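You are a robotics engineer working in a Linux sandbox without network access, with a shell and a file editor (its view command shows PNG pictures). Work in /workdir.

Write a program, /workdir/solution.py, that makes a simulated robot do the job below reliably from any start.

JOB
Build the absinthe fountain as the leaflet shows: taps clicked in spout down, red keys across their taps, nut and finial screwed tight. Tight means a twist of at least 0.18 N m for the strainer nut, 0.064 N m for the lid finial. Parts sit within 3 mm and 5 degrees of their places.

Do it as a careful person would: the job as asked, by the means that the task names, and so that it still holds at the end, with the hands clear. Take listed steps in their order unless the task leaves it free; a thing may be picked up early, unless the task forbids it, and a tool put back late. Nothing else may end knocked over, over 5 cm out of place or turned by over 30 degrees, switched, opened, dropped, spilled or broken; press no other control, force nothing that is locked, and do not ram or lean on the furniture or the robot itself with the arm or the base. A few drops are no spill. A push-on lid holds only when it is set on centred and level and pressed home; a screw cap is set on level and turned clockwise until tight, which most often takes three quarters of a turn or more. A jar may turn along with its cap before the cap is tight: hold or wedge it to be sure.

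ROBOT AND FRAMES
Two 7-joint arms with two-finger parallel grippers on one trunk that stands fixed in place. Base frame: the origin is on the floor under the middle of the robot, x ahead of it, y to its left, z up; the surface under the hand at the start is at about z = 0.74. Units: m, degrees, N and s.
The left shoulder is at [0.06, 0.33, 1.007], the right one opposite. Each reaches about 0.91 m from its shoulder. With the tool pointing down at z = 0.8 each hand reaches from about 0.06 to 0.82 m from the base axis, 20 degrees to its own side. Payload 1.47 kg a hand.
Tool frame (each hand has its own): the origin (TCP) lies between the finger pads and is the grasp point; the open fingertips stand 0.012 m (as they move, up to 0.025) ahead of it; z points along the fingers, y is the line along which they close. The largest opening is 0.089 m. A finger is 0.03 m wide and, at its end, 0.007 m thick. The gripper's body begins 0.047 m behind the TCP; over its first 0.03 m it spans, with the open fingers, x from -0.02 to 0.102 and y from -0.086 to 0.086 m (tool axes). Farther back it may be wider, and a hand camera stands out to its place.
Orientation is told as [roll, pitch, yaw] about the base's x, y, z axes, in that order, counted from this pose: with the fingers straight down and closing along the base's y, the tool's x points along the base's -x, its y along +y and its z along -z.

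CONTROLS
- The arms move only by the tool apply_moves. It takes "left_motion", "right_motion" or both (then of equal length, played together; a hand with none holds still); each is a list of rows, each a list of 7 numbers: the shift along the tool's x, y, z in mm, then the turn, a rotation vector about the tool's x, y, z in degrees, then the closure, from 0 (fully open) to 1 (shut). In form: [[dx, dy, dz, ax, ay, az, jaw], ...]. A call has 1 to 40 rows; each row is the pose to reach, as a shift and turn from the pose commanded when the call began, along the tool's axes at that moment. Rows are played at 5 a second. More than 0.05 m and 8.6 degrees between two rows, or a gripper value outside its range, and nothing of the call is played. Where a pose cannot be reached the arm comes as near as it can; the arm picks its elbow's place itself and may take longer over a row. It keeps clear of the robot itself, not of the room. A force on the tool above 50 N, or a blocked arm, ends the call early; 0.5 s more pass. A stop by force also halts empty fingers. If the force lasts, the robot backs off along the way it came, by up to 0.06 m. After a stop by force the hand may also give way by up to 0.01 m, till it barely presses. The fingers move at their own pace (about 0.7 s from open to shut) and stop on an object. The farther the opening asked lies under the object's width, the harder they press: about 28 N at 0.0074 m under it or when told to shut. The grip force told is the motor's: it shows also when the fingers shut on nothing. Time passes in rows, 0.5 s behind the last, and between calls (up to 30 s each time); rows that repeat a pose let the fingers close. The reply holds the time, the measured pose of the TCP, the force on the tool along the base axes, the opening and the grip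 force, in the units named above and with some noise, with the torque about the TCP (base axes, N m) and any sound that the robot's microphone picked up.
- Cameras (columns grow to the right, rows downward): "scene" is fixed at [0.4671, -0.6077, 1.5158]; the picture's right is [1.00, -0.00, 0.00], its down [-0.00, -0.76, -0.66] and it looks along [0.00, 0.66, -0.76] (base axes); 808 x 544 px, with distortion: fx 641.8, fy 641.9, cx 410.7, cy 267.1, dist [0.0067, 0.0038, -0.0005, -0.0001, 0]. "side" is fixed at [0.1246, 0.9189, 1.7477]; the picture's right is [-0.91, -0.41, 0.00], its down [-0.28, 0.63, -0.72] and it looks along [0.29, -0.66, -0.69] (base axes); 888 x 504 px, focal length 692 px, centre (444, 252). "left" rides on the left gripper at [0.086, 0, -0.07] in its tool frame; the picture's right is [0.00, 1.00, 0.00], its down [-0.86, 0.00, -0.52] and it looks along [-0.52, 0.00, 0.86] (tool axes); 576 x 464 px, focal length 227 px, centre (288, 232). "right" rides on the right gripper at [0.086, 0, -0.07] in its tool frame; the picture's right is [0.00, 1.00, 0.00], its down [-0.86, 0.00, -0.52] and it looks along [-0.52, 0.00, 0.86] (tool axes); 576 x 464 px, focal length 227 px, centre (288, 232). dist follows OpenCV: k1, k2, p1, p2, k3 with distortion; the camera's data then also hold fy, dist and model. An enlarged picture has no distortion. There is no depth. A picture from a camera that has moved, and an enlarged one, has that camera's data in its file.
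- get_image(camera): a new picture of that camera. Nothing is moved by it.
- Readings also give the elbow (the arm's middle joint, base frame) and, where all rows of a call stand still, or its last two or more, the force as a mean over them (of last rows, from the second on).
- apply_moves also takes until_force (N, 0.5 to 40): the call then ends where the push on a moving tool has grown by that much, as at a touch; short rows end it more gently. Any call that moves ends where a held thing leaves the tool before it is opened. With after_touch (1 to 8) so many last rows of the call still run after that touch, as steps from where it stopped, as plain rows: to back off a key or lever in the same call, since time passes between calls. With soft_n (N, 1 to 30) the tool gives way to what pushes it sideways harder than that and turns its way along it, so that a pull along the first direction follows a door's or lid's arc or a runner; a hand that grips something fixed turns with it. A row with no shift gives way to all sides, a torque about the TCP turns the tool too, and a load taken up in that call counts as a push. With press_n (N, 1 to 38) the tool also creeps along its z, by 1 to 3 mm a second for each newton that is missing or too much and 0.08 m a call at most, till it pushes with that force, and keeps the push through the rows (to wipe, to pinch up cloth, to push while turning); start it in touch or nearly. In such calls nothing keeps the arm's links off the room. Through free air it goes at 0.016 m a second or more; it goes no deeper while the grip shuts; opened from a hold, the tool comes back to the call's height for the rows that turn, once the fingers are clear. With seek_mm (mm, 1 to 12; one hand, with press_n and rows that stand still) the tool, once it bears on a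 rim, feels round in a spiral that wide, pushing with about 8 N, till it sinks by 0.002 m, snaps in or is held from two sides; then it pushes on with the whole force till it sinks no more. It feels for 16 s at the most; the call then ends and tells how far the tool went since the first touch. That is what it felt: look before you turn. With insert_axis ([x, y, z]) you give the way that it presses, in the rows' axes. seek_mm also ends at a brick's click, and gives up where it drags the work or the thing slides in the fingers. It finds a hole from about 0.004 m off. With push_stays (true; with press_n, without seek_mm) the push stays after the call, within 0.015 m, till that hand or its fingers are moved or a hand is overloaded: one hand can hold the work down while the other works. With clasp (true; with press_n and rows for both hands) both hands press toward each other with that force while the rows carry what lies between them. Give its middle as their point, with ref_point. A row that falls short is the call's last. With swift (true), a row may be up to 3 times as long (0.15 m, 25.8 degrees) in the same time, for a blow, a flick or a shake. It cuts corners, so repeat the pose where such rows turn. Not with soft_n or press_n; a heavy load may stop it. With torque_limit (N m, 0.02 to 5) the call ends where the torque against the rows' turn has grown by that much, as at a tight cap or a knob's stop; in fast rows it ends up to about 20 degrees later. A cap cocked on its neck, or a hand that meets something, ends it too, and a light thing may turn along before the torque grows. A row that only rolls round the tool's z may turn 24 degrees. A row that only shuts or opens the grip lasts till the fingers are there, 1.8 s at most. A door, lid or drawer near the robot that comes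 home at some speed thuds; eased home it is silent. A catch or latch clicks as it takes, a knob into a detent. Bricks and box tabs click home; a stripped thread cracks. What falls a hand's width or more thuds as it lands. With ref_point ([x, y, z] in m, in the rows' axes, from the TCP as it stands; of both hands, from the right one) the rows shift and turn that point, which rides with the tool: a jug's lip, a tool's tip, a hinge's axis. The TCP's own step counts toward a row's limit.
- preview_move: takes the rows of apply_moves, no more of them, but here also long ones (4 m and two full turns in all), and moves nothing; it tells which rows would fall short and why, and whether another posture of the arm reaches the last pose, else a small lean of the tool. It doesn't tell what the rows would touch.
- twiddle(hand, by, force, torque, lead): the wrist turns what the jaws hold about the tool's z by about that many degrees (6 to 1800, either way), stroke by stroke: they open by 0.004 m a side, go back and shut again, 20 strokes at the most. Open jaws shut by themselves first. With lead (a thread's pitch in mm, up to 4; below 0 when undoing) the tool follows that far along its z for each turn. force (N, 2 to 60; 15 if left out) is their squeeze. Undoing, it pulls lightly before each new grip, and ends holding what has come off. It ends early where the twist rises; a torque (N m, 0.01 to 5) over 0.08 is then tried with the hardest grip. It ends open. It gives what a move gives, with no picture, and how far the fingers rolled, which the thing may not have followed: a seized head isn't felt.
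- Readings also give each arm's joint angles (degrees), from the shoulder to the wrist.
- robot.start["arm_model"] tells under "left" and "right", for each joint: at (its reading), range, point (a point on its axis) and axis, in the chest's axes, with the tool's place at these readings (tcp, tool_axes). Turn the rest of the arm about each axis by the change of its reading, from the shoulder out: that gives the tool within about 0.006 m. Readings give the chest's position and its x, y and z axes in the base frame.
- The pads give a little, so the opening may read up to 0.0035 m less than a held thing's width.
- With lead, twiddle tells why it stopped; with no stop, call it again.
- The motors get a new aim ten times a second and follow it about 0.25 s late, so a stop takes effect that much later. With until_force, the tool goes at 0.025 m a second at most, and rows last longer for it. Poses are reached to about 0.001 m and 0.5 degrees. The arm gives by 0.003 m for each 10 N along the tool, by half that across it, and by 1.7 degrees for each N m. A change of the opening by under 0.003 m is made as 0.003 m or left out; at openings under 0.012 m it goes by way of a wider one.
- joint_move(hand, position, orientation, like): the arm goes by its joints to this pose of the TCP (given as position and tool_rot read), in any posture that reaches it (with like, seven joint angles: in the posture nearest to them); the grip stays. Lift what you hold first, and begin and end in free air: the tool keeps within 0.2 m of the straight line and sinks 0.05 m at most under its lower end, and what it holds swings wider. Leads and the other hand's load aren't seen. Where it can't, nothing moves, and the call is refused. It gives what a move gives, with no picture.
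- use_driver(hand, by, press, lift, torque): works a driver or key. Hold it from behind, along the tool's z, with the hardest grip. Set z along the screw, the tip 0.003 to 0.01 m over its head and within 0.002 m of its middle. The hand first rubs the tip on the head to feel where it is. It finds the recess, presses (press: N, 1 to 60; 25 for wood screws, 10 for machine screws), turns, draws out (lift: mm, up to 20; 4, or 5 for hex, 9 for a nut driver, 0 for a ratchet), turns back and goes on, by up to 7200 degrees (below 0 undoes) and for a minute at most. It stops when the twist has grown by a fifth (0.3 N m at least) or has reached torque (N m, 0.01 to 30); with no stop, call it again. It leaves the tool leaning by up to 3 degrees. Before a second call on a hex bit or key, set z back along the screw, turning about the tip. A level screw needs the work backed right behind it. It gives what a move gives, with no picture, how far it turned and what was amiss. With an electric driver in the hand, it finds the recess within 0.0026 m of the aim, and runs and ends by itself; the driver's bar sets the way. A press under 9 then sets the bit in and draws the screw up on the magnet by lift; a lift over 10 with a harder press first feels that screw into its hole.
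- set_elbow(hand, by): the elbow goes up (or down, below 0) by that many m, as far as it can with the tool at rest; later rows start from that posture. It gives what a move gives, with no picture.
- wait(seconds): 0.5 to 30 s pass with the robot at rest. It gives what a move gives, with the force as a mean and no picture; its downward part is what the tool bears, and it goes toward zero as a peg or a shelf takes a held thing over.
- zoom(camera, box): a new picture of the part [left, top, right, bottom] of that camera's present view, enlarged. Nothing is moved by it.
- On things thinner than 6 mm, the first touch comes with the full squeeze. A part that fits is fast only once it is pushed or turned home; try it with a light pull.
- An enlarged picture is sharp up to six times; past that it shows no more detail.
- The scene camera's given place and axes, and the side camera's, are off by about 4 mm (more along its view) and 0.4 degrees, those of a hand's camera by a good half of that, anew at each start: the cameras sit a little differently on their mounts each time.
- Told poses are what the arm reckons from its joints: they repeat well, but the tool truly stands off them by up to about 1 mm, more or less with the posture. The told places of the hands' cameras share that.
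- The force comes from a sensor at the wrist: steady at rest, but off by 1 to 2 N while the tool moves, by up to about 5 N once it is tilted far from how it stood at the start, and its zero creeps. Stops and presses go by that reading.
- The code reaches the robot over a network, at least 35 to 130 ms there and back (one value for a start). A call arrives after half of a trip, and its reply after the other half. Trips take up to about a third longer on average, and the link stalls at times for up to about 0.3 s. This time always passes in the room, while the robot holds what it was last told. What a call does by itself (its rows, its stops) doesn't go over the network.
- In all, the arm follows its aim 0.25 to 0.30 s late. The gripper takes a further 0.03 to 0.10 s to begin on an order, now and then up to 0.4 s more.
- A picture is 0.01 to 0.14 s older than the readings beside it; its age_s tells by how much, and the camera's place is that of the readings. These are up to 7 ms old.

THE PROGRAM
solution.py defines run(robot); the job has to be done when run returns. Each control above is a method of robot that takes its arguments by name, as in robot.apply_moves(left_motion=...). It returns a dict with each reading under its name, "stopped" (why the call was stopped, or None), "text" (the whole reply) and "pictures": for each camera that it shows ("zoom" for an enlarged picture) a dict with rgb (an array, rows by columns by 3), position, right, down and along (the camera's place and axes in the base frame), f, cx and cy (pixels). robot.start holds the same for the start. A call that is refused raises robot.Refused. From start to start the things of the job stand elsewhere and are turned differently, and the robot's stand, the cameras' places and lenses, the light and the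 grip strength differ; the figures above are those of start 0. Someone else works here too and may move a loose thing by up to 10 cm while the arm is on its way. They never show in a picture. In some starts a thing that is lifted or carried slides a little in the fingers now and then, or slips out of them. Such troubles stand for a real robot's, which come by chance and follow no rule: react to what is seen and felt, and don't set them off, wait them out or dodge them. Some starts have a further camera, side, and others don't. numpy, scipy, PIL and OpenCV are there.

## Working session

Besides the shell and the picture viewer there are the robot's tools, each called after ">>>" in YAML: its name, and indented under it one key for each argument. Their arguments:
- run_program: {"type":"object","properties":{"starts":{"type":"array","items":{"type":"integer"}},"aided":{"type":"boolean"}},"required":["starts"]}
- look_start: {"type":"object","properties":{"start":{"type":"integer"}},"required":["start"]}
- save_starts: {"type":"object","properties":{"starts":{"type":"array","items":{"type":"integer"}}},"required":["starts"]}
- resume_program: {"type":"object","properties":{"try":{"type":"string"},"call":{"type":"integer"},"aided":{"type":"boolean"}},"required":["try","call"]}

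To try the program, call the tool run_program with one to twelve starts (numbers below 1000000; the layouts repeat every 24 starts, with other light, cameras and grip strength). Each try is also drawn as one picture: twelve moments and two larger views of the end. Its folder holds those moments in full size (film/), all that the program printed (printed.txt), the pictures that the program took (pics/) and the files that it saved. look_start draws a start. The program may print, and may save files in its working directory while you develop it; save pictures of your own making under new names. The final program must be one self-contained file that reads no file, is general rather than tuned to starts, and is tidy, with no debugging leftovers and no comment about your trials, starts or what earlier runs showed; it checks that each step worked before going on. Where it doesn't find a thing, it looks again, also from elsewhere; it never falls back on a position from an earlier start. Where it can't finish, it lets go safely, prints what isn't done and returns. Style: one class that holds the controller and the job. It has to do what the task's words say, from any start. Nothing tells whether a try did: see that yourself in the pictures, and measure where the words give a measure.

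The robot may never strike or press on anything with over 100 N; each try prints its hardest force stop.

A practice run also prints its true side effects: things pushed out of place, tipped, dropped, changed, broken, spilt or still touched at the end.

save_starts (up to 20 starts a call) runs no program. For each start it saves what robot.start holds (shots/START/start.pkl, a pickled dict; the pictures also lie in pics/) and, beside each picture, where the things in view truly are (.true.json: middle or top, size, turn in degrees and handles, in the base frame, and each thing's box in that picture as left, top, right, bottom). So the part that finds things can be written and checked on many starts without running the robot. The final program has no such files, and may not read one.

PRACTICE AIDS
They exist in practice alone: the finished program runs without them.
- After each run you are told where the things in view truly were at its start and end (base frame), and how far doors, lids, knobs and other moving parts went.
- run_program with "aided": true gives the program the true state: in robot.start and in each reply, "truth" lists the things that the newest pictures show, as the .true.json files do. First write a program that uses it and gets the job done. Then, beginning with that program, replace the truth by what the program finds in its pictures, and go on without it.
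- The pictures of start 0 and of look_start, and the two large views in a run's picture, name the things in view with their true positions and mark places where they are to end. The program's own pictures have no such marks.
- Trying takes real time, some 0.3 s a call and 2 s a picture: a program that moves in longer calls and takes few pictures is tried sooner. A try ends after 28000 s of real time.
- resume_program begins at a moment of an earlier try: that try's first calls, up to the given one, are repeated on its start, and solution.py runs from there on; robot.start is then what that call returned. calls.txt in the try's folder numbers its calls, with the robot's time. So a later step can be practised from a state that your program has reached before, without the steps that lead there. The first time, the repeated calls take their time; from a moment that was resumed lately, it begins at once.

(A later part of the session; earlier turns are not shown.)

```bash
cd /workdir && cat src/h_handling.py
```

```text
    # ------------------------------------------------------------ choosing how to get a thing to its seat

    def supports(self):
        """The things close over which the pads may have to reach."""
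        return skin_of(*[thing for thing in self.things if "holder" in thing.kind or (thing.done and thing.kind == "hub")])

    def options(self, kind, chosen, place, way, without=None, extra=()):
        """The stances of both hands for these grips on a thing at this place."""
        return {key: stance for hand in HANDS
                for key, stance in stances(hand, chosen, place @ SYMMETRY[kind], way, self.world(hand, without, extra)).items()}

    def holder(self, thing):
        return next((hand for hand, hold in self.held.items() if hold and hold.thing is thing), None)

    def picks(self, thing, places=(), extra=()):
        """The stances to pick a thing up with grips that also suit these places; for a held thing, the grip that it has.

        Where there is no other way, the pads come wide and askew, and turn the thing as they close.
        """
        hand = self.holder(thing)
        if hand:
            grip = Record(**{**vars(self.grips[hand]), "tool": np.linalg.inv(self.held[hand].offset)})
            return {(hand, id(grip)): Record(hand=hand, grip=grip, cost=0.0)}
        for awkward, askew in ((False, 0), (True, 0), (False, 35), (False, -35)):
            chosen = grips(thing.kind, [thing.pose, *places], self.supports(), awkward)
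            if askew:
                chosen = [Record(**{**vars(grip), "spare": 44}) for grip in chosen]
            place = about(middle(thing), askew) @ thing.pose
            found = self.options(thing.kind, chosen, place, LIFT, extra=extra)
            for stance in found.values():
                stance.turned = np.linalg.inv(thing.pose) @ place @ SYMMETRY[thing.kind][stance.index]
            if found:
                break
        return found

    def seatings(self, thing, chosen, seat):
        return self.options(thing.kind, chosen, place_of(seat), leads(seat), thing)

    def choose(self, things, seats):
        """Shares the things out to the seats and gives the plan for the hardest pair; None if none can go straight there."""
        picks = [self.picks(thing) for thing in things]
        chosen = grips_of(stance for found in picks for stance in found.values())
        puts = [self.seatings(things[0], chosen, seat) for seat in seats]
        plans = {(i, j): pairs(picks[i], puts[j]) for i in range(len(things)) for j in range(len(seats))}
        costs = np.full((len(things), len(seats)), 50.0)
        for (i, j), found in plans.items():
            for plan in found:
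                plan.thing, plan.seat = things[i], seats[j]
                plan.cost += self.doubt * self.random.random()
                costs[i, j] = min(costs[i, j], plan.cost)
        for pair in sorted(zip(*linear_sum_assignment(costs)), key=lambda pair: -costs[pair]):
            found = plans[pair]
            best = cheapest([plan.cost for plan in found], lambda k: self.with_backing(found[k]))
            if best:
                return best
        return None

    def stem_grips(self, low):
        """The grips low on the stem, or else those on the stud at its top."""
        return [grip for grip in grips("foot", [self.foot.pose], self.supports()) if (grip.width > 10) == low]

    def with_backing(self, plan):
        """The plan with, for a tap, a stance in which the other hand holds the stem against the push."""
        if plan.thing.kind != "tap":
            return plan
        hand = OTHER[plan.put.hand]
        askew = np.array([0, -15, 15, 180, 165, 195])
        places = pose(self.foot.pose[:3, 3], rot(2, heading(outward(plan.seat)) + 90 + askew))
        pusher = arm_skin(plan.put.hand, plan.put.joints[0], 20)
        plan.backing = easiest(stances(hand, self.stem_grips(False), places, [], self.world(hand, extra=[pusher])).values())
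        if not plan.backing:
            return None
        plan.backing.place = places[plan.backing.index]
        plan.cost += plan.backing.cost
        return plan

    def free_spots(self, thing, count):
        """Places on the table with the most room round them, within easy reach and well off the fountain."""
        grid = cells(((self.area[0, 0] + 0.06, 0.76), (max(self.area[1, 0] + 0.06, -0.42), 0.4)), 10 * MM, TABLE).reshape(-1, 3)
        others = np.vstack([self.clutter, skin_of(*[other for other in self.things if other is not thing])])
        space = cKDTree(others[:, :2]).query(grid[:, :2])[0] - np.ptp(SKINS[thing.kind]) / 2
        worth = np.minimum(space, 0.05) - 0.1 * np.linalg.norm(grid[:, :2] - (0.52, 0), axis=1)
        worth += np.minimum(np.linalg.norm(grid - self.foot.pose[:3, 3], axis=1) - 0.21, 0)
        worth[space < 12 * MM] = -np.inf
        spots = []
        while len(spots) < count and worth.max() > -np.inf:
            spots.append(grid[worth.argmax()])
            worth[np.linalg.norm(grid - spots[-1], axis=1) < 0.08] = -np.inf
        return spots

    def stopover(self, thing, seats, rest):
        """A plan to put the thing down in this rest, such that it can be picked up for one of the seats, if any are given."""
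        kind, lying = thing.kind, resting(thing.kind, rest)
        level = pose(Z * TABLE) @ lying
        picks = self.picks(thing, [level])
        later = grips(kind, [level], self.supports())
        puts = {key: put for seat in seats for key, put in self.seatings(thing, later, seat).items()}
        if not picks or (seats and not puts):
            return None
        yaws = [0] if rest[0] is UPRIGHT and len(SYMMETRY[kind]) > 4 else np.arange(0, 360, 30)
        plans = []
        for spot, yaw in product(self.free_spots(thing, 4), self.random.permutation(yaws)):
            place = pose(spot, rot(2, yaw)) @ lying
            onward = [plan.cost for plan in pairs(self.options(kind, grips_of(puts.values()), place, LIFT, thing), puts)] if seats else [0]
            for plan in pairs(picks, self.options(kind, grips_of(picks.values()), place, [Z * 30 * MM], thing)) if onward else ():
                plan.cost += min(onward) + self.doubt * self.random.random()
                plan.thing, plan.place = thing, place
                plans.append(plan)
            if len({id(plan.place) for plan in plans}) >= 3:
                break
        return min(plans, key=lambda plan: plan.cost, default=None)

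    def relay(self, thing, seats):
        """A plan to pass the thing from a hand that can pick it up to the other, with a grip that suits one of the seats."""
        later = [choice.grips[0] for choice in grip_choices(thing.kind)]
        puts = [put for seat in seats for put in self.seatings(thing, later, seat).values()]
        symmetry = SYMMETRY[thing.kind][::1 + 5 * (len(SYMMETRY[thing.kind]) > 4)]
        choices = [Record(pick=pick, put=put, turned=turned, tool=turned @ put.grip.tool)
                   for pick, put, turned in product(self.picks(thing).values(), puts, symmetry) if pick.hand != put.hand]
        bounds = [c.pick.cost + c.pick.grip.cost + c.put.cost + c.put.grip.cost + 3 * (1 + c.pick.grip.tool[:3, 2] @ c.tool[:3, 2])
                  for c in choices]
        worlds = {hand: self.world(hand, thing) for hand in HANDS}
        places = pose(self.random.uniform((0.4, -0.12, TABLE + 0.14), (0.52, 0.12, TABLE + 0.22), (300, 3)),
                      Rotation.from_quat(self.random.normal(size=(300, 4))).as_matrix())
        found = []
        for i in np.argsort(bounds)[:600]:
            plan = choices[i]
            giver, taker = (plan.pick.hand, plan.pick.grip.tool, plan.pick.grip), (plan.put.hand, plan.tool, plan.put.grip)
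            plan.cost = bounds[i] + crowding(between_hands(giver[1:], taker[1:]) - MM)
            plan.thing, plan.meeting = thing, plan.cost < np.inf and meet(giver, taker, places, worlds)
            if plan.meeting:
                found.append(plan)
            if len(found) >= 8:
                break
        return min(found, key=lambda plan: plan.cost + plan.meeting.cost, default=None)

    # ------------------------------------------------------------ handling

    def grasp(self, hand, thing, grip, turned):
        """Closes a hand on a thing, which it regards as turned so."""
        self.close_on(hand, thing.pose @ turned @ grip.tool, grip)
        self.held[hand] = Record(thing=thing, offset=np.linalg.inv(grip.tool))

    def take(self, plan):
        """Picks a thing up from the table, unless it is held. Tells whether it has it; a close look may call for another plan."""
        thing, hand = plan.thing, plan.pick.hand
        if self.held[hand]:
            return True
        self.approach(plan.pick)
        if not self.confirm(hand, thing):
            return False
        self.grasp(hand, thing, plan.pick.grip, plan.pick.turned)
        if self.move(hand, pose(LIFT[0]) @ self.aim[hand], step=6 * MM):
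            raise Setback(f"the {thing.kind} doesn't lift freely")
        return True

    def put_down(self, plan):
        """Sets the held thing down on the table."""
        hand, thing = plan.put.hand, plan.thing
        self.travel(hand, plan.put.joints[-1])
        self.read_hold(hand, self.look_round(plan.put, [(thing, skin_of(thing))], skin_of(thing), 1))
        goal = plan.place @ SYMMETRY[thing.kind][plan.put.index] @ np.linalg.inv(self.held[hand].offset)
        self.move(hand, pose(Z * 8 * MM) @ goal, step=4 * MM, until_force=5)
        self.move(hand, pose(Z * -4 * MM) @ goal, step=MM, until_force=3)
        self.release(hand)
        thing.pose = plan.place

    def set_down(self, thing, seats=()):
        """Moves a thing to a free spot, upright if it can be, and fit to go on to one of the seats. Tells whether there is a way."""
        rests = [(UPRIGHT, 0)] + [rest for rest in RESTS[thing.kind] if rest[0] is not UPRIGHT]
        plan = next(filter(None, (self.stopover(thing, seats, rest) for rest in rests)), None)
        if plan and self.take(plan):
            self.put_down(plan)
        return bool(plan)

    def hand_over(self, thing, seats):
        """Picks a thing up and passes it to the other hand. Tells whether there is a way."""
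        plan = self.relay(thing, seats)
        if plan and self.take(plan):
            give, accept = plan.meeting.give, plan.meeting.accept
            self.travel(give.hand, give.joints[0])
            self.approach(accept)
            self.read_hold(give.hand, [self.picture(hand, skin_of(thing)) for hand in HANDS])
            self.grasp(accept.hand, thing, accept.grip, plan.turned)
            self.release(give.hand)
        return bool(plan)

    def make_way(self):
        """Parks the hands that hold nothing."""
        for hand in HANDS:
            if not self.held[hand]:
                self.park(hand)

    def fetch(self, kind):
        """Gets a thing of this kind into a hand, with a grip that suits a free seat, and gives the plan."""
        seats = seats_for(kind, self.fountain())
        for _ in range(6):
            self.make_way()
            things = list(filter(self.holder, self.loose(kind))) or self.loose(kind)
            if not things:
                raise Setback(f"no {kind} was found")
            plan = self.choose(things, seats)
            if plan:
                if self.take(plan):
                    return plan
            elif not (any(self.set_down(thing, seats) or self.hand_over(thing, seats) for thing in things) or any(map(self.set_down, things))):
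                raise Setback(f"no hand can get the {kind} to its seat")
        raise Setback(f"the {kind} won't lie so that it can be fitted")

    def hemmed_in(self, thing, ghosts):
        """Whether a loose thing would be in the way of these things to come, or hard to get at beside them."""
        if np.linalg.norm((thing.pose - ghosts[0].pose)[:3, 3]) > 0.22:
            return False
        if distance(solids_of(ghosts[0]), skin_of(thing)).min() < 6 * MM:
            return True
        pick = easiest(self.picks(thing, extra=[skin_of(*ghosts)]).values())
        return not pick or pick.cost + pick.grip.cost > 6

    def draw_nearer(self, way):
        """Slides the foot over the table by its stem."""
        passed = [skin_of(*[thing for thing in self.things if not thing.built]) - way]
        stance = easiest(self.options("foot", self.stem_grips(True), self.foot.pose, [], extra=passed).values())
        if not stance or room_for(moved(pose(way), solids_of(self.foot)), self.world("left", self.foot)) < 3 * MM:
            return
        hand = stance.hand
        self.approach(stance)
        self.close_on(hand, stance.tool, stance.grip)
        self.drawn_nearer = True
        self.play({hand: between(stance.tool, pose(way + Z * MM) @ stance.tool, 3 * MM, 5)})
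        self.relax(hand)
        self.relocate(self.foot, pose((self.tool(hand) - stance.tool)[:3, 3] * (1, 1, 0)) @ self.foot.pose)
        self.release(hand)
        self.read_foot()

    def make_room(self):
        """Moves aside the parts that the fountain would hem in, and draws the foot nearer if its far side is out of reach."""
        far = self.foot.pose[0, 3] > 0.69 and not self.drawn_nearer and len(self.fountain()) == 1
        way = -X * 38 * MM * far
        ghosts = [make_thing(thing.kind, pose(way) @ thing.pose) for thing in self.fountain()]
        for kind in LEAFLET:
            ghosts += [make_thing(kind, place_of(seat)) for seat in seats_for(kind, ghosts)]
            for thing in self.loose(kind):
                self.make_way()
                if self.hemmed_in(thing, ghosts):
                    self.set_down(thing)
        if far:
            self.make_way()
            self.draw_nearer(way)
```

```bash
cd /workdir && cat src/g_looking.py
```

```text
    # ------------------------------------------------------------ looking

    def picture(self, hand, points=None):
        """A view from a hand's camera: all that it sees, or enlarged on the points."""
        self.rest()
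        lens = self.lenses[hand]
        size = np.array(lens["rgb"].shape[1::-1], float)
        camera = self.tool(hand) @ self.cameras.get(hand, CAMERA)
        centre, half = size / 2, size / 2
        if points is not None:
            seen = apply(np.linalg.inv(camera), points)
            pixels = seen[:, :2] / np.maximum(seen[:, 2:], 0.02) * lens["f"] + (lens["cx"], lens["cy"])
            half = half * np.clip(((np.ptp(pixels, axis=0) + 24) / size).max(), 1 / 6, 1)
            centre = np.clip((pixels.min(0) + pixels.max(0)) / 2, half, size - half)
        frame = np.clip(np.r_[centre - half, centre + half], 0, np.r_[size, size])
        picture = self.robot.zoom(camera=hand, box=frame.tolist())["pictures"]["zoom"]
        other = OTHER[hand]
        hands = join(moved(self.tool(hand), gripper(self.opening(hand))[:14]), moved(self.tool(other), gripper(self.opening(other))))
        view = make_view(picture, camera, hands)
        view.hands = hands
        return view

    def measure(self, views, things, bodies):
        """Fits the bodies of these things to the views, in which the other things may hide them."""
        others = opaque(solids_of(*[thing for thing in self.things if not any(thing is own for own in things)]))
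        for view in views:
            view.blockers = join(view.hands, others)
        wider = [Record(**{**vars(body), "freedom": 3 * body.freedom}) for body in bodies]
        fit(views, bodies, 1.5 * MM)
        if min(body.quality for body in bodies) < 0.5:
            fit(views, wider, 1.5 * MM)
            if sum(wide.quality - body.quality for wide, body in zip(wider, bodies)) > 0.08:
                for body, wide in zip(bodies, wider):
                    vars(body).update(vars(wide))

    def calibrate(self, hand):
        """Finds where the camera sits on the hand, from how it sees the open pads."""
        tool, skin = self.tool(hand), surface(pads(FULL_OPENING))
        views = [self.picture(hand, apply(tool, skin[skin[:, 1] * side > 0])) for side in (-1, 1)]
        for view in views:
            view.camera, view.eye, view.blockers = CAMERA, CAMERA[:3, 3], NOTHING
        body = make_body(pads(FULL_OPENING), np.eye(4), 2.5, 0)
        fit(views, [body], 0)
        self.cameras[hand] = np.linalg.inv(body.pose) @ CAMERA if body.quality > 0.45 else CAMERA

    def aim_camera(self, hand, centre, directions, costs, distances, world):
        """Takes the camera to the best place from which it sees the centre from one of the directions."""
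        spans, rolls, tips = np.array(list(product(distances, np.arange(0, 360, 30), (0, 20)))).T
        solids = gripper(FULL_OPENING)
        here = self.joints(hand)

        def from_direction(i):
            d = directions[i]
            facing = pose(centre, rot(2, heading(d)) @ rot(1, angle(d, Z) + 180))
            tools = facing @ shift(z=-spans / MM) @ turn(2, rolls) @ turn(0, -tips) @ np.linalg.inv(CAMERA)
            strain, joints = follow(hand, tools[:, None])
            strain += costs[i] + 6 * (spans - min(distances)) + tips / 100 + np.abs(joints[:, 0] - here).sum(1) / 1000

            def check(k):
                return Record(cost=strain[k], joints=joints[k, 0]) if room(hand, joints[k, 0], solids, world) > 0.9 * AMPLE else None

            return cheapest(strain, check, 12)

        best = cheapest(costs + 0.3, from_direction)
        if not best:
            raise Setback(f"the {hand} camera finds no place to look from")
        self.travel(hand, best.joints)
        if self.jaws[hand] < FULL_OPENING:
            self.set_jaws(hand, FULL_OPENING)

    def watch(self, hand, marks, other_eye=None, extra=()):
        """Takes the camera to where it sees the marks (points, by thing) well, and from another side than the other eye."""
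        centre = np.vstack([points for _, points in marks]).mean(0)
        directions = np.array([rot(2, a) @ rot(1, -e) @ X for a, e in product(range(0, 360, 20), (18, 30, 45, 60))])
        costs = 0.5 * np.abs(directions[:, 2] - 0.5) + self.doubt * self.random.random(len(directions))
        if other_eye is not None:
            costs += 4 * (1 - np.sin(np.radians(angle(directions, other_eye - centre))))
        other = moved(self.tool(OTHER[hand]), gripper(self.opening(OTHER[hand])))
        for thing, points in marks:
            near = [t for t in self.things if t is not thing and np.linalg.norm(t.pose[:3, 3] - centre) < 0.3]
            blockers = join(other, opaque(solids_of(*near)))
            points = self.random.permutation(points)[:40]
            shown = np.array([1 - hidden(blockers, centre + 0.2 * d, points, MM).mean() for d in directions])
            costs += 4 * (1 - shown / (shown.max() + 1e-6))
        self.aim_camera(hand, centre, directions, costs, (0.19, 0.24, 0.3), self.world(hand, extra=extra))

    def overlook(self, hand, spot):
        """A wide view of the table from above the spot."""
        directions = unit(np.array([Z] + list(Z + 0.3 * circle(1, 0, 1))))
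        self.aim_camera(hand, np.r_[spot, TABLE], directions, 0.02 * angle(directions, Z), (0.36, 0.42, 0.48), self.world(hand))
        if hand not in self.cameras:
            self.calibrate(hand)
        view = self.picture(hand)
        view.shares, view.open = classify(view), uncovered(view, view.hands)
        return view

    def survey(self):
        """Looks the table over and finds all that isn't built in yet; looks from further places while something is missing."""
        known = self.fountain()
        views = []
        for attempt in range(3):
            for hand in HANDS:
                self.park(OTHER[hand])
                for spot in ((0.72, 0.22), (0.56, 0.03), (0.46, 0.25)):
                    jitter = self.random.uniform(-0.08, 0.08, 2) * (attempt > 0 or self.doubt > 0)
                    views.append(self.overlook(hand, np.multiply(spot, (1, SIDE[hand])) + jitter))
            self.area = table_top(views)
            self.things = known + recognise(views, self.area, known)
            if not self.things:
                continue
            self.clutter = find_clutter(views, self.area, self.things)
            if all(len(self.all(kind)) == COUNT.get(kind, 1) for kind in SHAPES):
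                break
        self.park(HANDS[-1])
        if not self.all("foot"):
            raise Setback("no foot was found")

    def relocate(self, thing, at):
        """Corrects a thing's pose, and that of everything built together with it."""
        change = at @ np.linalg.inv(thing.pose)
        for other in self.things:
            if other is thing or (thing.built and other.built):
                other.pose = change @ other.pose

    def confirm(self, hand, thing):
        """Takes a close look at a thing on the table before it is picked up."""
        view = self.picture(hand, skin_of(thing))
        bodies = [on_table(make_thing(thing.kind, at), 3, 8) for at in [thing.pose] + thing.rivals]
        for body in bodies:
            self.measure([view], [thing], [body])
        best = max(bodies, key=lambda body: body.seen * (body.quality - 0.3 + 0.04 * (body is bodies[0])))
        if best.quality < 0.4:
            raise Setback(f"the {thing.kind} isn't where it was")
        thing.pose, thing.rivals = best.pose, []
        return best is bodies[0]

    def standing(self, built, at, shifts, turns):
        """Built things, to be fitted as one with their foot at this pose."""
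        return make_body(moved(np.linalg.inv(self.foot.pose), solids_of(*built)), at, shifts, (0, 0, turns), pivot=np.zeros(3))

    def carried(self, hand, sunk):
        """What a hand holds, to be fitted: it may have sunk (mm), slid and turned between the pads."""
        hold, axes = self.held[hand], self.tool(hand)[:3, :3]
        at = pose(axes @ (axes[2] * (1, 0, 1)) * -sunk * MM) @ hold.thing.pose
        return make_body(SHAPES[hold.thing.kind], at, (2.5, 0.6, 2.5), (1.5, 4, 2.5), axes,
                         apply(np.linalg.inv(at) @ self.tool(hand), (0, 0, 0.015)))

    def look_round(self, stance, marks, points, sides):
        """Views of the points from a hand's own camera, and from so many sides by the other hand, which stays out of its way."""
        hand = stance.hand
        views = [self.picture(hand, points)]
        for side in range(sides):
            self.watch(OTHER[hand], marks, views[-1].eye if side == sides - 1 else None, swept(stance))
            views.append(self.picture(OTHER[hand], points))
        return views

    def read_foot(self):
        """Takes a close look at the top of the stem from two sides, to learn where the foot stands and how it is turned."""
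        foot = self.foot
        foot.built = True
        top = skin_of(*self.fountain())
        top = top[np.abs(top[:, 2] - TABLE - 0.16) < 0.035]
        self.watch("left", [(foot, top)])
        self.watch("right", [(foot, top)], apply(self.tool("left"), CAMERA[:3, 3]))
        views = [self.picture(hand, top) for hand in HANDS]
        bodies = [self.standing(self.fountain(), foot.pose @ turn(2, yaw), (2, 2, 0.6), 6) for yaw in range(-30, 60, 15)]
        for body in bodies:
            self.measure(views, self.fountain(), [body])
        best = max(bodies, key=lambda body: body.quality)
        if best.quality < 0.35:
            raise Setback("the stem isn't seen where it should be")
        self.relocate(foot, best.pose)

    def read_hold(self, hand, views, parent=None, solids=None):
        """Learns how the thing lies between the pads and, from these solids of it, where its parent stands."""
        hold, fits = self.held[hand], []
        for sunk in (0, 13, 26):
            bodies = [make_body(solids, parent.pose, (1.5, 1.5, 0.6), (0, 0, 2), pivot=np.zeros(3))] if parent else []
            bodies.append(self.carried(hand, sunk))
            self.measure(views, [hold.thing, parent], bodies)
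            fits.append(Record(bodies=bodies, cost=0.06 * (sunk > 0) - bodies[-1].quality))
            if bodies[-1].quality > 0.62:
                break
        bodies = min(fits, key=lambda found: found.cost).bodies
        if min(body.quality for body in bodies) < 0.35:
            raise Setback(f"the {hold.thing.kind} isn't seen in the hand as it should be")
        hold.offset, hold.thing.pose = np.linalg.inv(self.tool(hand)) @ bodies[-1].pose, bodies[-1].pose
        if parent:
            self.relocate(parent, bodies[0].pose)

    def inspect(self, thing, stance):
        """Measures where a built thing sits; tells how far (mm) and by how much (degrees) it is out of its seat."""
        others = [other for other in self.fountain() if other is not thing]
        skin, rest = skin_of(thing), skin_of(*others)
        points = np.vstack([skin, rest[cKDTree(skin).query(rest)[0] < 35 * MM]])
        views = self.look_round(stance, [(thing, skin)], points, 1 + (self.doubt > 0))
        fixed = self.standing(others, self.foot.pose, (1.5, 1.5, 1), 1)
        seated = make_body(SHAPES[thing.kind], thing.pose, 1.5, (1, 1, 3))
        self.measure(views, self.fountain(), [fixed, seated])
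        if min(fixed.quality, seated.quality) < 0.3:
            thing.built = fixed.quality < 0.3 or not self.doubt
            raise Setback(f"the {thing.kind} isn't seen in its place")
        self.relocate(self.foot, fixed.pose)
        thing.pose = seated.pose
        d, r = difference(place_of(thing.seat) @ SYMMETRY[thing.kind][thing.index], thing.pose)
        return np.linalg.norm(d) / MM, np.linalg.norm(r)
```

```bash
cd /workdir && cat dev/x_nut4.py dev/build.py; sed -n 1,200p dev/wrap.py; ls runs | tail -12
```

```text
def tr(b):
    T = b.robot._r.get_image(camera="scene")["truth"]; T = T.get("things", []) if isinstance(T, dict) else T
    d = {}
    for t in T:
        n = t["name"].split()[-1]; m = t.get("centre") or t.get("top")
        if n in ("key", "hub", "nut", "bowl", "foot", "seal", "sleeve") and m[2] > 0.8: d.setdefault(n, []).append(int(t["yaw"]))
    return d
def turn_tight(self, stance, thing):
    hand, swing, opening = stance.hand, stance.arc, opening_for(stance.grip)
    S = Record(tool=self.aim[hand], at=0.0, centre=thing.pose[:3, 3].copy(), zero=np.array([0, 0.3, -0.5]), sum=np.zeros(3))
    def ease():
        d = 0.15 * MM * (self.force(hand) - S.zero); S.tool = pose(d) @ S.tool; S.centre = S.centre + d; S.sum = S.sum + d / MM
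    def regrip(to):
        back = [self.aim[hand]] * 2 + swung(S.tool, S.centre, S.at, to, 22)
        self.play({hand: [(row, opening) for row in back + back[-1:] * 2] + [(back[-1], 0)] * 2}, swift=True); S.at = to; ease()
    def stroke(by, rate, **o):
        to = S.at - by; rows = swung(S.tool, S.centre, S.at, to, rate)
        self.play({hand: rows}, **o); S.at = to; ease()
    def brief(tag):
        t = tr(self); log(f"X {tag} at {S.at:.0f} nut {t['nut'][0]} foot {t.get('foot')} M {self.reading[hand+'_moment']} F {self.reading[hand+'_ft_force']} hub {t['hub']} bowl {t['bowl']} keys {t.get('key')} {np.round(S.sum,1)}".replace(", ", ",")); return t['nut'][0]
    for k in range(16):
        regrip(swing.first); S.tool = shift(z=-0.37) @ S.tool; stroke(swing.first - swing.last, 7)
        if k % 5 == 0: brief("run")
    regrip(swing.first); y = tr(self)["nut"][0]; stroke((y - 100) % 360, 7)
    for goal, piece in ((42, 8), (42, 20), (38, 8), (0, 8)):
        regrip(swing.first); stroke(15, 5); stroke(15, 5); y = brief("go")
        while y > goal and S.at - piece >= swing.last: stroke(min(piece, y - goal + 1), 4); y = brief("   ")
        if not goal: break
        regrip(swing.last); stroke(-20, 4); y = brief("undo"); stroke(-np.clip(100 - y, 5, 90), 7)
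    raise KeyboardInterrupt
Dev.turn_tight = turn_tight
def main(b): b.build()
"""build.py [final] [until=kind] [state=runs/.../sNNNN_kind.pkl] [main=dev/file.py]"""
import sys,glob,zlib,base64
o=dict(a.split('=') if '=' in a else (a,1) for a in sys.argv[1:])
s=''.join(open(f).read() for f in sorted(glob.glob('/workdir/src/*.py')))
if 'final' not in o:
    s+=open('/workdir/dev/wrap.py').read()
    if 'until' in o: s+=f"UNTIL={o['until']!r}\n"
    if 'doubt' in o: s+=f"STOP_DOUBT={o['doubt']}\n"
    if 'state' in o: s+=f"STATE={base64.b64encode(zlib.compress(open(glob.glob(o['state'])[0],'rb').read())).decode()!r}\n"
    if 'main' in o: s+=open(o['main']).read()
compile(s,'solution.py','exec'); open('/workdir/solution.py','w').write(s); print(len(s),'bytes',s.count('\n'),'lines')


# ================= development wrapper
import pickle, base64, time, zlib, traceback, re
LOG = open("log.txt", "w")
class Proxy:
    def __init__(s, robot, n=0):
        s._r, s.n, s.Refused = robot, n, robot.Refused
        s.start = robot.start
    def __getattr__(s, name):
        f = getattr(s._r, name)
        def call(**kw):
            s.n += 1
            try: L = f(**kw)
            except s.Refused as e:
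                log(f"#{s.n} {name} REFUSED {e}"); raise
            if name not in ("zoom", "wait"):
                hs = [h for h in HANDS if h + "_motion" in kw or kw.get("hand") == h]
                t = " | ".join(f"{h[0]} p={np.round(np.array(L[h+'_position'])*1000,1).tolist()} r={L[h+'_tool_rot']} F={L[h+'_ft_force']} M={L[h+'_moment']} w={L[h+'_grip_width']*1000:.1f}" for h in hs)
                rows = [kw[h + "_motion"] for h in hs if h + "_motion" in kw]
                ex = {k: v for k, v in kw.items() if k not in ("left_motion", "right_motion", "hand", "position", "orientation", "like")}
                log(f"#{s.n} {L['clock']} {name[:5]} {[(len(r), np.round(r[-1],1).tolist()) for r in rows] or ''} {ex or ''} {t} {(L['stopped'] or '')[:70]} {' '.join(re.findall('heard.*', L['text']))}".replace(", ", ","))
            return L
        return call
def log(t): LOG.write(t + "\n"); LOG.flush()
def overlay(view, bodies):
    im = (255 * (view.rgb / 255.) ** (1 / 1.3)).astype(np.uint8).copy()
    for k, b in enumerate(bodies):
        p, _ = edges(moved(b.pose, b.solids), view.eye, max(0.5 * MM, 5 * np.linalg.norm(b.pose[:3, 3] - view.eye) / view.f))
        p = p[((p - view.eye) @ view.camera[:3, 2] > 0.01)]
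        p = p[~hidden(view.blockers, view.eye, p, 0.3 * MM)]
        for u, w in project(view, p) + 0.5:
            if 0 <= u < im.shape[1] - 1 and 0 <= w < im.shape[0] - 1: im[int(w):int(w) + 2, int(u):int(u) + 2] = [(0, 255, 0), (0, 200, 255), (255, 0, 255)][k % 3]
    return im
_make_view = make_view
def make_view(picture, camera, blockers):
    v = _make_view(picture, camera, blockers); v.rgb = picture["rgb"]; v.lens = {k: picture[k] for k in ("f", "cx", "cy")}; return v
_route = route
def route(hand, start, goal, solids, world, random, spread):
    t = time.process_time(); w = _route(hand, start, goal, solids, world, random, spread)
    if w is None or spread:
        log(f"   route {hand} spread {spread} {w and len(w)} {time.process_time()-t:.0f}s")
        if w is None and spread == 0: pickle.dump((hand, start, goal, solids, world.data.astype(np.float32)), open(f"route{int(time.time()-T0)}.pkl", "wb"))
    return w
class Dev(FountainBuilder):
    k = 0
    def measure(self, views, things, bodies):
        before = [b.pose.copy() for b in bodies]
        import copy; b0 = copy.deepcopy(bodies)
        super().measure(views, things, bodies)
        self.k += 1; name = f"m{self.robot.n:04d}_{self.k % 100:02d}_{things[0].kind}"
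        ims = [overlay(v, bodies) for v in views]; H = max(i.shape[0] for i in ims)
        cv2.imwrite(name + ".jpg", np.hstack([np.pad(i, ((0, H - i.shape[0]), (0, 0), (0, 0))) for i in ims])[..., ::-1])
        pickle.dump(([dict(rgb=cv2.imencode(".jpg", v.rgb, [1, 97])[1], lens=v.lens, camera=v.camera, blockers=v.blockers, hands=v.hands) for v in views], b0), open(name + ".pkl", "wb"))
        log(f"   {name} " + " ".join(f"q={b.quality:.2f}/{b.seen} d={np.round((apply(b.pose,b.pivot)-apply(p,b.pivot))/MM,1).tolist()} r={np.round(Rotation.from_matrix(b.pose[:3,:3]@p[:3,:3].T).as_rotvec(degrees=True),1).tolist()}" for b, p in zip(bodies, before)).replace(", ", ","))
    def report(self, text):
        super().report(text); log(f"== #{self.robot.n} {self.reading['clock']:.0f}s {'SETBACK ' * isinstance(text, Setback)}{text}")
    def twist(self, hand, centre):
        t = super().twist(hand, centre); log(f"   twist {t:.3f}"); return t
    def inspect(self, thing, stance):
        r = super().inspect(thing, stance); d, a = difference(place_of(thing.seat) @ SYMMETRY[thing.kind][thing.index], thing.pose)
        log(f"   inspect {thing.kind} {np.round(d/MM,1)} {np.round(a,1)}"); return r
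    def survey(self):
        super().survey(); log("   survey " + " ".join(f"{t.kind}({t.pose[0,3]*1000:.0f},{t.pose[1,3]*1000:.0f},{angle(t.pose[:3,2],Z):.0f};{t.score:.2f})" for t in self.things if not t.built or t.kind == "foot"))
    def plan_turning(self, thing):
        s = super().plan_turning(thing); log(f"== turning {s.hand} lean {angle(s.tool[:3,2],-Z):.0f} arc {s.arc.first}..{s.arc.last} cost {s.cost:.1f}"); return s
    def take(self, plan):
        f = lambda s: f"{s.hand} lean {angle(s.tool[:3,2],-Z):.0f} cost {s.cost:.1f}" if hasattr(s, "tool") else "held"
        log(f"== take {plan.thing.kind} at {np.round(plan.thing.pose[:3,3],3)} w={plan.pick.grip.width} {f(plan.pick)} -> {f(plan.put)} {'STOPOVER' * hasattr(plan, 'place')}{'RELAY' * hasattr(plan, 'meeting')}")
        return super().take(plan)
    def step(self, kind):
        state = {k: v for k, v in self.__dict__.items() if k not in ("robot", "reading")}
        state["lenses"] = {h: dict(l, rgb=np.zeros(l["rgb"].shape[:2] + (0,))) for h, l in self.lenses.items()}
        pickle.dump((self.robot.n, state), open(f"s{self.robot.n:04d}_{kind}.pkl", "wb"))
        log(f"== step {kind} at call {self.robot.n} clock {self.reading['clock']} real {time.time()-T0:.0f} cpu {time.process_time():.0f}")
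        if kind == UNTIL or (self.doubt >= STOP_DOUBT): raise KeyboardInterrupt
        super().step(kind)
UNTIL = None; STOP_DOUBT = 9; STATE = None; T0 = time.time()
def main(b): b.build(); b.stand_clear()
def run(robot):
    if STATE:
        n, state = pickle.loads(zlib.decompress(base64.b64decode(STATE)))
        b = Dev.__new__(Dev); b.__dict__.update(state); b.robot = Proxy(robot, n); b.reading = robot.start
    else: b = Dev(Proxy(robot))
    try: main(b)
    except KeyboardInterrupt: pass
    except Exception: t = traceback.format_exc(); log(t); print(t[-150:])
    print(f"calls {b.robot.n} real {time.time()-T0:.0f} cpu {time.process_time():.0f}")
042_start11
042_start6
042_start8
043_start1
043_start11
043_start6
043_start8
044_start8
045_start8
046_start8
047_start8
048_start8
```

```bash
cd /workdir && ls; ls tmp | head -50; ls runs | head -60; grep -h "^X" runs/046_start8/log.txt | cut -c1-230 | head -70
```

```text
__pycache__
bak
dev
pics
runs
shots
solution.py
src
start0
tmp
a.png
all.py
b.png
c.png
c0.png
c1.png
c2.png
c3.png
c4.png
c5.png
c6.png
c7.png
m.py
m.txt
o1
o2
s.png
s1.png
s2.png
sc0.png
sc1.png
sc2.png
world0.pkl
world1.pkl
world2.pkl
world3.pkl
world4.pkl
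world5.pkl
world6.pkl
world7.pkl
002_start0
004_start0
005_start0
006_start0
007_start0
008_start0
009_start0
010_start0
011_start0
012_start0
013_start0
014_start0
015_start0
016_start0
017_start0
018_start0
019_start0
020_start0
021_start0
022_start0
023_start0
024_start0
025_start0
026_start0
027_start0
028_start0
029_start0
030_start0
031_start0
032_start0
033_start0
034_start0
035_start0
036_start0
037_start0
037_start1
037_start2
037_start3
037_start4
037_start5
037_start6
037_start7
038_start1
038_start4
039_start1
040_start1
040_start4
041_start1
041_start4
042_start1
042_start11
042_start6
042_start8
043_start1
043_start11
043_start6
043_start8
044_start8
045_start8
046_start8
X near hand 0 M [-0.07, 0.08, 0.06] F [3.3, -2.2, 0.0] {sleeve:[-11],hub:[0],key:[4,3,91],seal:[-17],bowl:[-168],nut:[-179],foot:[-90]}
X pre hand 67 M [-0.02, 0.13, 0.04] F [2.7, -2.5, -0.8] {sleeve:[-11],hub:[0],key:[4,3,91],seal:[-17],bowl:[-168],nut:[115],foot:[-90]}
X slow hand 64 M [-0.02, 0.11, -0.11] F [0.2, -0.2, -0.6] {sleeve:[-11],hub:[0],key:[4,2,91],seal:[-18],bowl:[-169],nut:[51],foot:[-90]}
X    undo hand -64 M [-0.01, 0.06, 0.01] F [0.4, -0.2, 1.9] {sleeve:[-11],hub:[0],key:[4,2,91],seal:[-18],bowl:[-169],nut:[115],foot:[-90]}
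X fast hand 76 M [0.01, 0.1, -0.21] F [1.1, 1.1, -0.7] {sleeve:[-11],hub:[0],key:[4,6,90],seal:[-18],bowl:[-169],nut:[45],foot:[-90]}
X    undo hand -70 M [-0.03, 0.09, 0.0] F [1.4, 1.4, 2.1] {sleeve:[-11],hub:[0],key:[4,6,90],seal:[-18],bowl:[-169],nut:[115],foot:[-90]}
X press hand 99 M [-0.02, 0.24, 0.2] F [-4.8, 3.9, 7.4] {sleeve:[-11],hub:[0],key:[4,6,90],seal:[-18],bowl:[-169],nut:[17],foot:[-90]}
X    undo hand -98 M [-0.03, 0.04, -0.34] F [0.7, 2.9, -0.6] {sleeve:[-11],hub:[0],key:[4,7,91],seal:[-18],bowl:[-168],nut:[18],foot:[-90]}
X swift hand 3 M [-0.06, 0.0, -0.29] F [-0.2, 3.3, 0.3] {sleeve:[-11],hub:[0],key:[5,7,91],seal:[-17],bowl:[-168],nut:[18],foot:[-89]}
X    undo hand -97 M [0.02, 0.06, -0.24] F [-3.5, 4.3, 0.5] {sleeve:[9],hub:[20],key:[24,27,111],seal:[2],bowl:[-148],nut:[38],foot:[-70]}
X slow hand 7 M [-0.02, 0.06, -0.28] F [-0.7, 1.1, -0.5] {sleeve:[3],hub:[14],key:[18,21,105],seal:[-3],bowl:[-154],nut:[33],foot:[-76]}
X    undo hand -82 M [-0.1, -0.06, -0.43] F [2.9, -2.9, -0.9] {sleeve:[22],hub:[33],key:[37,41,124],seal:[16],bowl:[-134],nut:[54],foot:[-57]}
X fast hand 8 M [0.16, 0.03, -0.14] F [1.9, -0.3, -0.5] {sleeve:[17],hub:[28],key:[33,36,119],seal:[11],bowl:[-139],nut:[49],foot:[-62]}
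X    undo hand -66 M [0.01, 0.05, -0.27] F [3.7, 1.2, -0.7] {sleeve:[20],hub:[32],key:[36,39,123],seal:[14],bowl:[-136],nut:[53],foot:[-59]}
X press hand 1 M [0.04, 0.07, -0.26] F [-0.2, 0.0, -0.3] {sleeve:[20],hub:[32],key:[36,39,123],seal:[14],bowl:[-136],nut:[51],foot:[-59]}
X    undo hand -64 M [-0.06, 0.07, -0.26] F [2.2, 1.5, -0.7] {sleeve:[20],hub:[32],key:[36,39,123],seal:[15],bowl:[-135],nut:[52],foot:[-59]}
X swift hand 1 M [0.08, -0.01, -0.28] F [2.3, 0.0, -1.2] {sleeve:[21],hub:[32],key:[37,40,123],seal:[15],bowl:[-134],nut:[52],foot:[-59]}
X    undo hand -63 M [-0.07, -0.05, -0.29] F [2.3, 4.7, 0.3] {sleeve:[30],hub:[41],key:[46,49],seal:[24],bowl:[-125],nut:[62],foot:[-50]}
X slow hand 43 M [0.08, 0.02, -0.26] F [0.5, 0.5, -1.0] {sleeve:[-11],hub:[0],key:[4,8,91],seal:[-17],bowl:[-166],nut:[21],foot:[-91]}
X    undo hand -94 M [0.13, 0.16, -0.1] F [-7.4, -0.4, 0.9] {sleeve:[8],hub:[20],key:[25,28,111],seal:[3],bowl:[-146],nut:[43],foot:[-71]}
X fast hand 10 M [-0.04, 0.1, -0.36] F [-0.5, 1.8, -0.6] {sleeve:[5],hub:[17],key:[22,25,108],seal:[0],bowl:[-149],nut:[40],foot:[-74]}
X    undo hand -75 M [0.01, -0.08, -0.07] F [6.0, -0.1, -0.5] {sleeve:[74],hub:[86],key:[91,95],seal:[69],bowl:[-80],nut:[114],foot:[-6]}
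X press hand 4 M [0.05, -0.01, -0.33] F [-0.3, 0.4, -0.1] {sleeve:[74],hub:[86],key:[91,95],seal:[69],bowl:[-80],nut:[110],foot:[-6]}
X    undo hand -5 M [-0.12, 0.14, -0.22] F [4.6, 4.0, -0.7] {sleeve:[77],hub:[89],key:[94,98,-179],seal:[73],bowl:[-77],nut:[114],foot:[-3]}
X swift hand 0 M [0.07, 0.11, -0.18] F [-1.4, 0.7, -0.2] {sleeve:[78],hub:[90],key:[94,98,-179],seal:[73],bowl:[-76],nut:[116],foot:[-2]}
X    undo hand -5 M [-0.11, 0.04, -0.23] F [5.0, 1.0, -0.5] {sleeve:[79],hub:[91],key:[96,100,-177],seal:[75],bowl:[-75],nut:[118],foot:[-1]}
```

```bash
cd /workdir && grep -h "^X" runs/048_start8/log.txt | cut -c1-200 | head -60; echo; grep -h "^X" runs/047_start8/log.txt | cut -c1-200 | head -50
```

```text
X run at -50 nut -179 foot [-90] M [-0.01,0.06,0.05] F [1.7,2.7,-0.2] hub [0] bowl [-168] keys [4,3,91] [-0.   0.4  0.2]
X run at -50 nut -59 foot [-90] M [-0.04,0.04,0.05] F [0.6,0.6,-0.6] hub [0] bowl [-168] keys [4,3,91] [0.2 0.1 0.6]
X run at -50 nut 61 foot [-90] M [-0.04,0.05,0.01] F [0.2,0.5,-0.3] hub [0] bowl [-168] keys [4,3,91] [0.7 0.  1. ]
X run at -50 nut 179 foot [-90] M [0.0,0.07,0.01] F [0.1,-0.1,-0.4] hub [0] bowl [-168] keys [4,3,91] [ 0.7 -0.2  1.5]
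X go at 40 nut 73 foot [-90] M [0.09,0.03,0.07] F [1.3,0.2,-0.4] hub [0] bowl [-168] keys [4,4,91] [0.8 0.  1.6]
X     at 32 nut 73 foot [-91] M [0.12,0.12,0.05] F [1.4,-0.7,-0.2] hub [-1] bowl [-167] keys [-1,2,106] [ 1.  -0.1  1.6]
X     at 24 nut 65 foot [-91] M [-0.09,0.09,0.04] F [0.2,0.6,-0.5] hub [-1] bowl [-168] keys [-1,2,106] [ 1.  -0.1  1.6]
X     at 16 nut 58 foot [-91] M [-0.01,0.02,0.13] F [0.3,-0.3,-3.2] hub [-1] bowl [-168] keys [-1,2,106] [ 1.  -0.2  1.2]
X     at 8 nut 61 foot [-93] M [-0.11,-0.08,0.04] F [4.9,-3.7,-0.4] hub [-5] bowl [-171] keys [10,-11,108] [ 1.8 -0.8  1.2]
X     at 0 nut 53 foot [-94] M [-0.09,-0.16,0.17] F [3.6,-3.4,-0.5] hub [-5] bowl [-171] keys [10,-11,108] [ 2.3 -1.3  1.2]
X     at -8 nut 45 foot [-94] M [0.05,0.04,0.23] F [1.4,-2.5,-0.7] hub [-5] bowl [-171] keys [10,-11,107] [ 2.5 -1.7  1.2]
X     at -12 nut 41 foot [-94] M [-0.03,0.13,0.31] F [1.2,-2.2,-0.5] hub [-6] bowl [-172] keys [10,-11,107] [ 2.7 -2.1  1.2]
X undo at -30 nut 65 foot [-94] M [-0.05,0.04,0.03] F [-0.6,0.0,1.4] hub [-6] bowl [-172] keys [4,-11,108] [ 2.4 -2.1  1.5]
X go at 40 nut 70 foot [-94] M [0.04,0.04,0.08] F [0.3,-0.2,-0.7] hub [-6] bowl [-172] keys [4,-11,108] [ 2.8 -2.3  1.8]
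X     at 20 nut 59 foot [-95] M [-0.03,0.06,0.02] F [2.6,-0.7,-0.8] hub [-6] bowl [-173] keys [5,-20,102] [ 3.2 -2.5  1.8]
X     at 2 nut 42 foot [-95] M [-0.08,0.07,0.14] F [0.6,0.2,1.8] hub [-6] bowl [-173] keys [4,-18,102] [ 3.2 -2.5  2.1]
X undo at -30 nut 62 foot [-95] M [-0.09,0.11,-0.06] F [0.9,0.4,-0.8] hub [-6] bowl [-173] keys [5,-18,102] [ 3.  -2.4  2.2]
X go at 40 nut 69 foot [-95] M [0.03,0.04,0.06] F [0.9,-0.3,-0.7] hub [-6] bowl [-172] keys [5,-18,102] [ 2.9 -2.4  2.2]
X     at 32 nut 62 foot [-95] M [0.06,0.01,0.1] F [-0.1,-0.3,-0.7] hub [-6] bowl [-173] keys [5,-18,102] [ 2.9 -2.5  2.2]
X     at 24 nut 54 foot [-95] M [-0.07,0.02,0.11] F [0.3,0.3,-0.6] hub [-6] bowl [-173] keys [5,-18,102] [ 2.9 -2.5  2.2]
X     at 16 nut 68 foot [-95] M [-0.24,0.02,0.05] F [-0.6,0.5,0.9] hub [-7] bowl [-173] keys [8,95] [ 2.8 -2.5  2.4]
X     at 8 nut 61 foot [-95] M [-0.04,0.02,0.06] F [0.1,0.0,1.4] hub [-7] bowl [-173] keys [8,95] [ 2.8 -2.5  2.7]
X     at 0 nut 53 foot [-95] M [0.0,0.01,0.12] F [0.2,-0.1,0.0] hub [-7] bowl [-173] keys [8,95] [ 2.9 -2.6  2.7]
X     at -8 nut 48 foot [-96] M [0.01,0.03,0.23] F [3.0,-1.3,-0.5] hub [-7] bowl [-174] keys [8,95] [ 3.3 -2.8  2.7]
X     at -16 nut 40 foot [-96] M [-0.05,0.02,0.32] F [-0.5,-2.0,-0.2] hub [-7] bowl [-174] keys [8,95] [ 3.2 -3.2  2.8]
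X     at -19 nut 37 foot [-96] M [-0.03,0.03,0.33] F [-0.5,-0.9,-0.5] hub [-7] bowl [-174] keys [8,94] [ 3.2 -3.4  2.8]
X undo at -30 nut 57 foot [-96] M [-0.03,0.07,-0.03] F [0.9,0.0,-0.4] hub [-7] bowl [-174] keys [8,95] [ 3.1 -3.4  2.7]
X go at 40 nut 70 foot [-96] M [0.05,0.07,0.06] F [1.2,0.0,-0.5] hub [-7] bowl [-174] keys [8,95] [ 3.2 -2.8  3.1]
X     at 32 nut 62 foot [-96] M [-0.01,0.05,0.07] F [0.7,0.3,-0.8] hub [-7] bowl [-174] keys [8,95] [ 3.3 -2.8  3.1]
X     at 24 nut 54 foot [-96] M [0.03,0.08,0.16] F [0.0,0.0,-0.8] hub [-7] bowl [-174] keys [8,94] [ 3.3 -2.9  3. ]
X     at 16 nut 52 foot [-93] M [0.01,-0.01,0.19] F [-3.2,0.6,-0.6] hub [2] bowl [-171] keys None [ 2.8 -2.8  3. ]
X     at 8 nut 68 foot [-94] M [0.08,0.08,0.05] F [-3.4,1.2,0.4] hub [0] bowl [-173] keys None [ 2.3 -2.7  3.2]
X     at 0 nut 61 foot [-94] M [0.08,0.03,0.04] F [-2.9,0.9,0.2] hub [0] bowl [-173] keys None [ 1.9 -2.6  3.3]
X     at -8 nut 53 foot [-94] M [0.01,0.09,0.14] F [-0.1,-0.2,-0.7] hub [0] bowl [-173] keys None [ 1.8 -2.7  3.2]
X     at -16 nut 54 foot [-95] M [0.01,0.06,0.16] F [0.5,-0.4,-0.1] hub [-1] bowl [-172] keys None [ 1.9 -2.8  3.3]
X     at -24 nut 69 foot [-95] M [-0.09,0.07,0.04] F [-0.2,0.7,0.9] hub [-2] bowl [-173] keys None [ 1.9 -2.7  3.5]
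X     at -32 nut 62 foot [-95] M [0.16,-0.11,0.06] F [-1.3,0.0,1.7] hub [-5] bowl [-175] keys None [ 1.7 -2.8  3.8]
X     at -40 nut 54 foot [-95] M [-0.01,0.07,0.11] F [0.4,-0.5,0.2] hub [-5] bowl [-175] keys None [ 1.8 -2.9  3.9]
X     at -48 nut 51 foot [-95] M [0.02,-0.05,0.14] F [-3.5,2.9,1.2] hub [-5] bowl [-176] keys None [ 1.2 -2.5  4.2]

X near hand 0 M [-0.01, 0.11, 0.04] F [4.0, -1.9, -0.3] {sleeve:[-11],hub:[0],key:[4,3,91],seal:[-17],bowl:[-168],nut:[179],foot:[-90]}
X pre hand 64 M [-0.01, 0.13, 0.05] F [3.7, -2.1, -0.1] {sleeve:[-11],hub:[0],key:[4,3,91],seal:[-17],bowl:[-168],nut:[115],foot:[-90]}
X press8 at 20 nut 65 foot [-90] Mz 0.05 F [-3.7,0.6,7.8] hub [0] bowl [-168] keys [4,3,91]
X press8 at 10 nut 55 foot [-90] Mz 0.05 F [-6.8,2.4,8.3] hub [0] bowl [-168] keys [4,3,91]
X press8 at -0 nut 45 foot [-90] Mz 0.05 F [-6.7,3.5,7.8] hub [0] bowl [-168] keys [4,3,91]
X press8 at -10 nut 39 foot [-95] Mz 0.31 F [-3.3,3.2,6.7] hub [-10] bowl [-177] keys [3]
X press8 at -19 nut 34 foot [-95] Mz 0.33 F [0.8,3.0,7.2] hub [-10] bowl [-177] keys [3]
X press8 at -29 nut 25 foot [-95] Mz 0.33 F [4.8,2.6,7.2] hub [-10] bowl [-177] keys [3]
X    undo at -39 nut 41 foot [-92] Mz 0.04 F [9.1,1.2,8.0] hub [-6] bowl [-174] keys [5]
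X    undo at -10 nut 71 foot [-91] Mz 0.0 F [9.1,3.7,8.6] hub [-5] bowl [-173] keys [6]
X    undo at 6 nut 115 foot [-91] Mz -0.04 F [9.0,4.1,10.1] hub [-5] bowl [-173] keys [6]
X press0 at 20 nut 86 foot [-90] Mz 0.13 F [-4.3,7.4,3.2] hub [0] bowl [-165] keys [11]
X press0 at 10 nut 76 foot [-90] Mz 0.12 F [-2.6,8.1,2.3] hub [0] bowl [-165] keys [11]
X press0 at -0 nut 66 foot [-90] Mz 0.13 F [-1.5,8.9,1.6] hub [0] bowl [-165] keys [11]
X press0 at -10 nut 56 foot [-90] Mz 0.16 F [-1.3,8.5,1.8] hub [0] bowl [-165] keys [11]
X press0 at -20 nut 46 foot [-90] Mz 0.21 F [-1.0,7.8,1.7] hub [0] bowl [-165] keys [11]
X press0 at -30 nut 37 foot [-94] Mz 0.18 F [2.4,8.0,1.9] hub [-4] bowl [-170] keys [7]
X    undo at -40 nut 47 foot [-89] Mz 0.01 F [6.3,6.4,7.4] hub [0] bowl [-165] keys [11]
X    undo at -10 nut 77 foot [-87] Mz 0.03 F [4.4,8.5,10.4] hub [3] bowl [-163] keys [14]
X    undo at 4 nut 116 foot [-87] Mz -0.1 F [8.6,5.8,11.2] hub [3] bowl [-163] keys [14]
X press3 at 20 nut 134 foot [-86] Mz 0.09 F [-4.6,4.8,1.9] hub [6] bowl [-155] keys [17]
X press3 at 10 nut 124 foot [-85] Mz 0.07 F [-3.9,4.6,-2.6] hub [7] bowl [-154] keys [18]
X press3 at -0 nut 114 foot [-85] Mz 0.07 F [-3.2,4.2,-5.0] hub [7] bowl [-154] keys [18]
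X press3 at -10 nut 104 foot [-86] Mz 0.08 F [-2.4,4.7,-4.9] hub [6] bowl [-155] keys [17]
X press3 at -20 nut 94 foot [-86] Mz 0.07 F [-1.4,4.8,-5.3] hub [5] bowl [-156] keys [16]
X press3 at -30 nut 84 foot [-87] Mz 0.07 F [-2.2,4.3,-5.7] hub [4] bowl [-157] keys [15]
X    undo at -41 nut 84 foot [-87] Mz -0.07 F [8.0,-4.1,10.1] hub [4] bowl [-157] keys [21]
X    undo at -10 nut 114 foot [-87] Mz -0.05 F [9.4,-1.8,11.0] hub [5] bowl [-157] keys [21]
X    undo at -45 nut 130 foot [-87] Mz -0.01 F [8.2,0.2,4.5] hub [5] bowl [-157] keys [20]
X press8 at 20 nut 145 foot [-87] Mz 0.1 F [-5.5,6.3,8.3] hub [5] bowl [-154] keys [21]
X press8 at 10 nut 135 foot [-86] Mz 0.07 F [-4.5,6.1,4.8] hub [6] bowl [-153] keys [22]
X press8 at 0 nut 125 foot [-85] Mz 0.08 F [-4.0,6.2,4.6] hub [7] bowl [-152] keys [22]
X press8 at -10 nut 114 foot [-85] Mz 0.06 F [-2.8,6.9,5.0] hub [7] bowl [-152] keys [22]
X press8 at -20 nut 104 foot [-85] Mz 0.07 F [-3.3,7.0,4.8] hub [6] bowl [-153] keys [22]
X press8 at -30 nut 94 foot [-85] Mz 0.06 F [-3.5,7.0,5.0] hub [6] bowl [-153] keys [22]
X    undo at -40 nut 74 foot [-85] Mz -0.06 F [7.2,-1.8,7.1] hub [6] bowl [-153] keys [28]
X    undo at -10 nut 104 foot [-85] Mz -0.05 F [9.2,-0.8,10.7] hub [7] bowl [-152] keys [29]
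X    undo at -45 nut 116 foot [-85] Mz -0.02 F [7.3,-1.0,3.2] hub [7] bowl [-152] keys [28]
```

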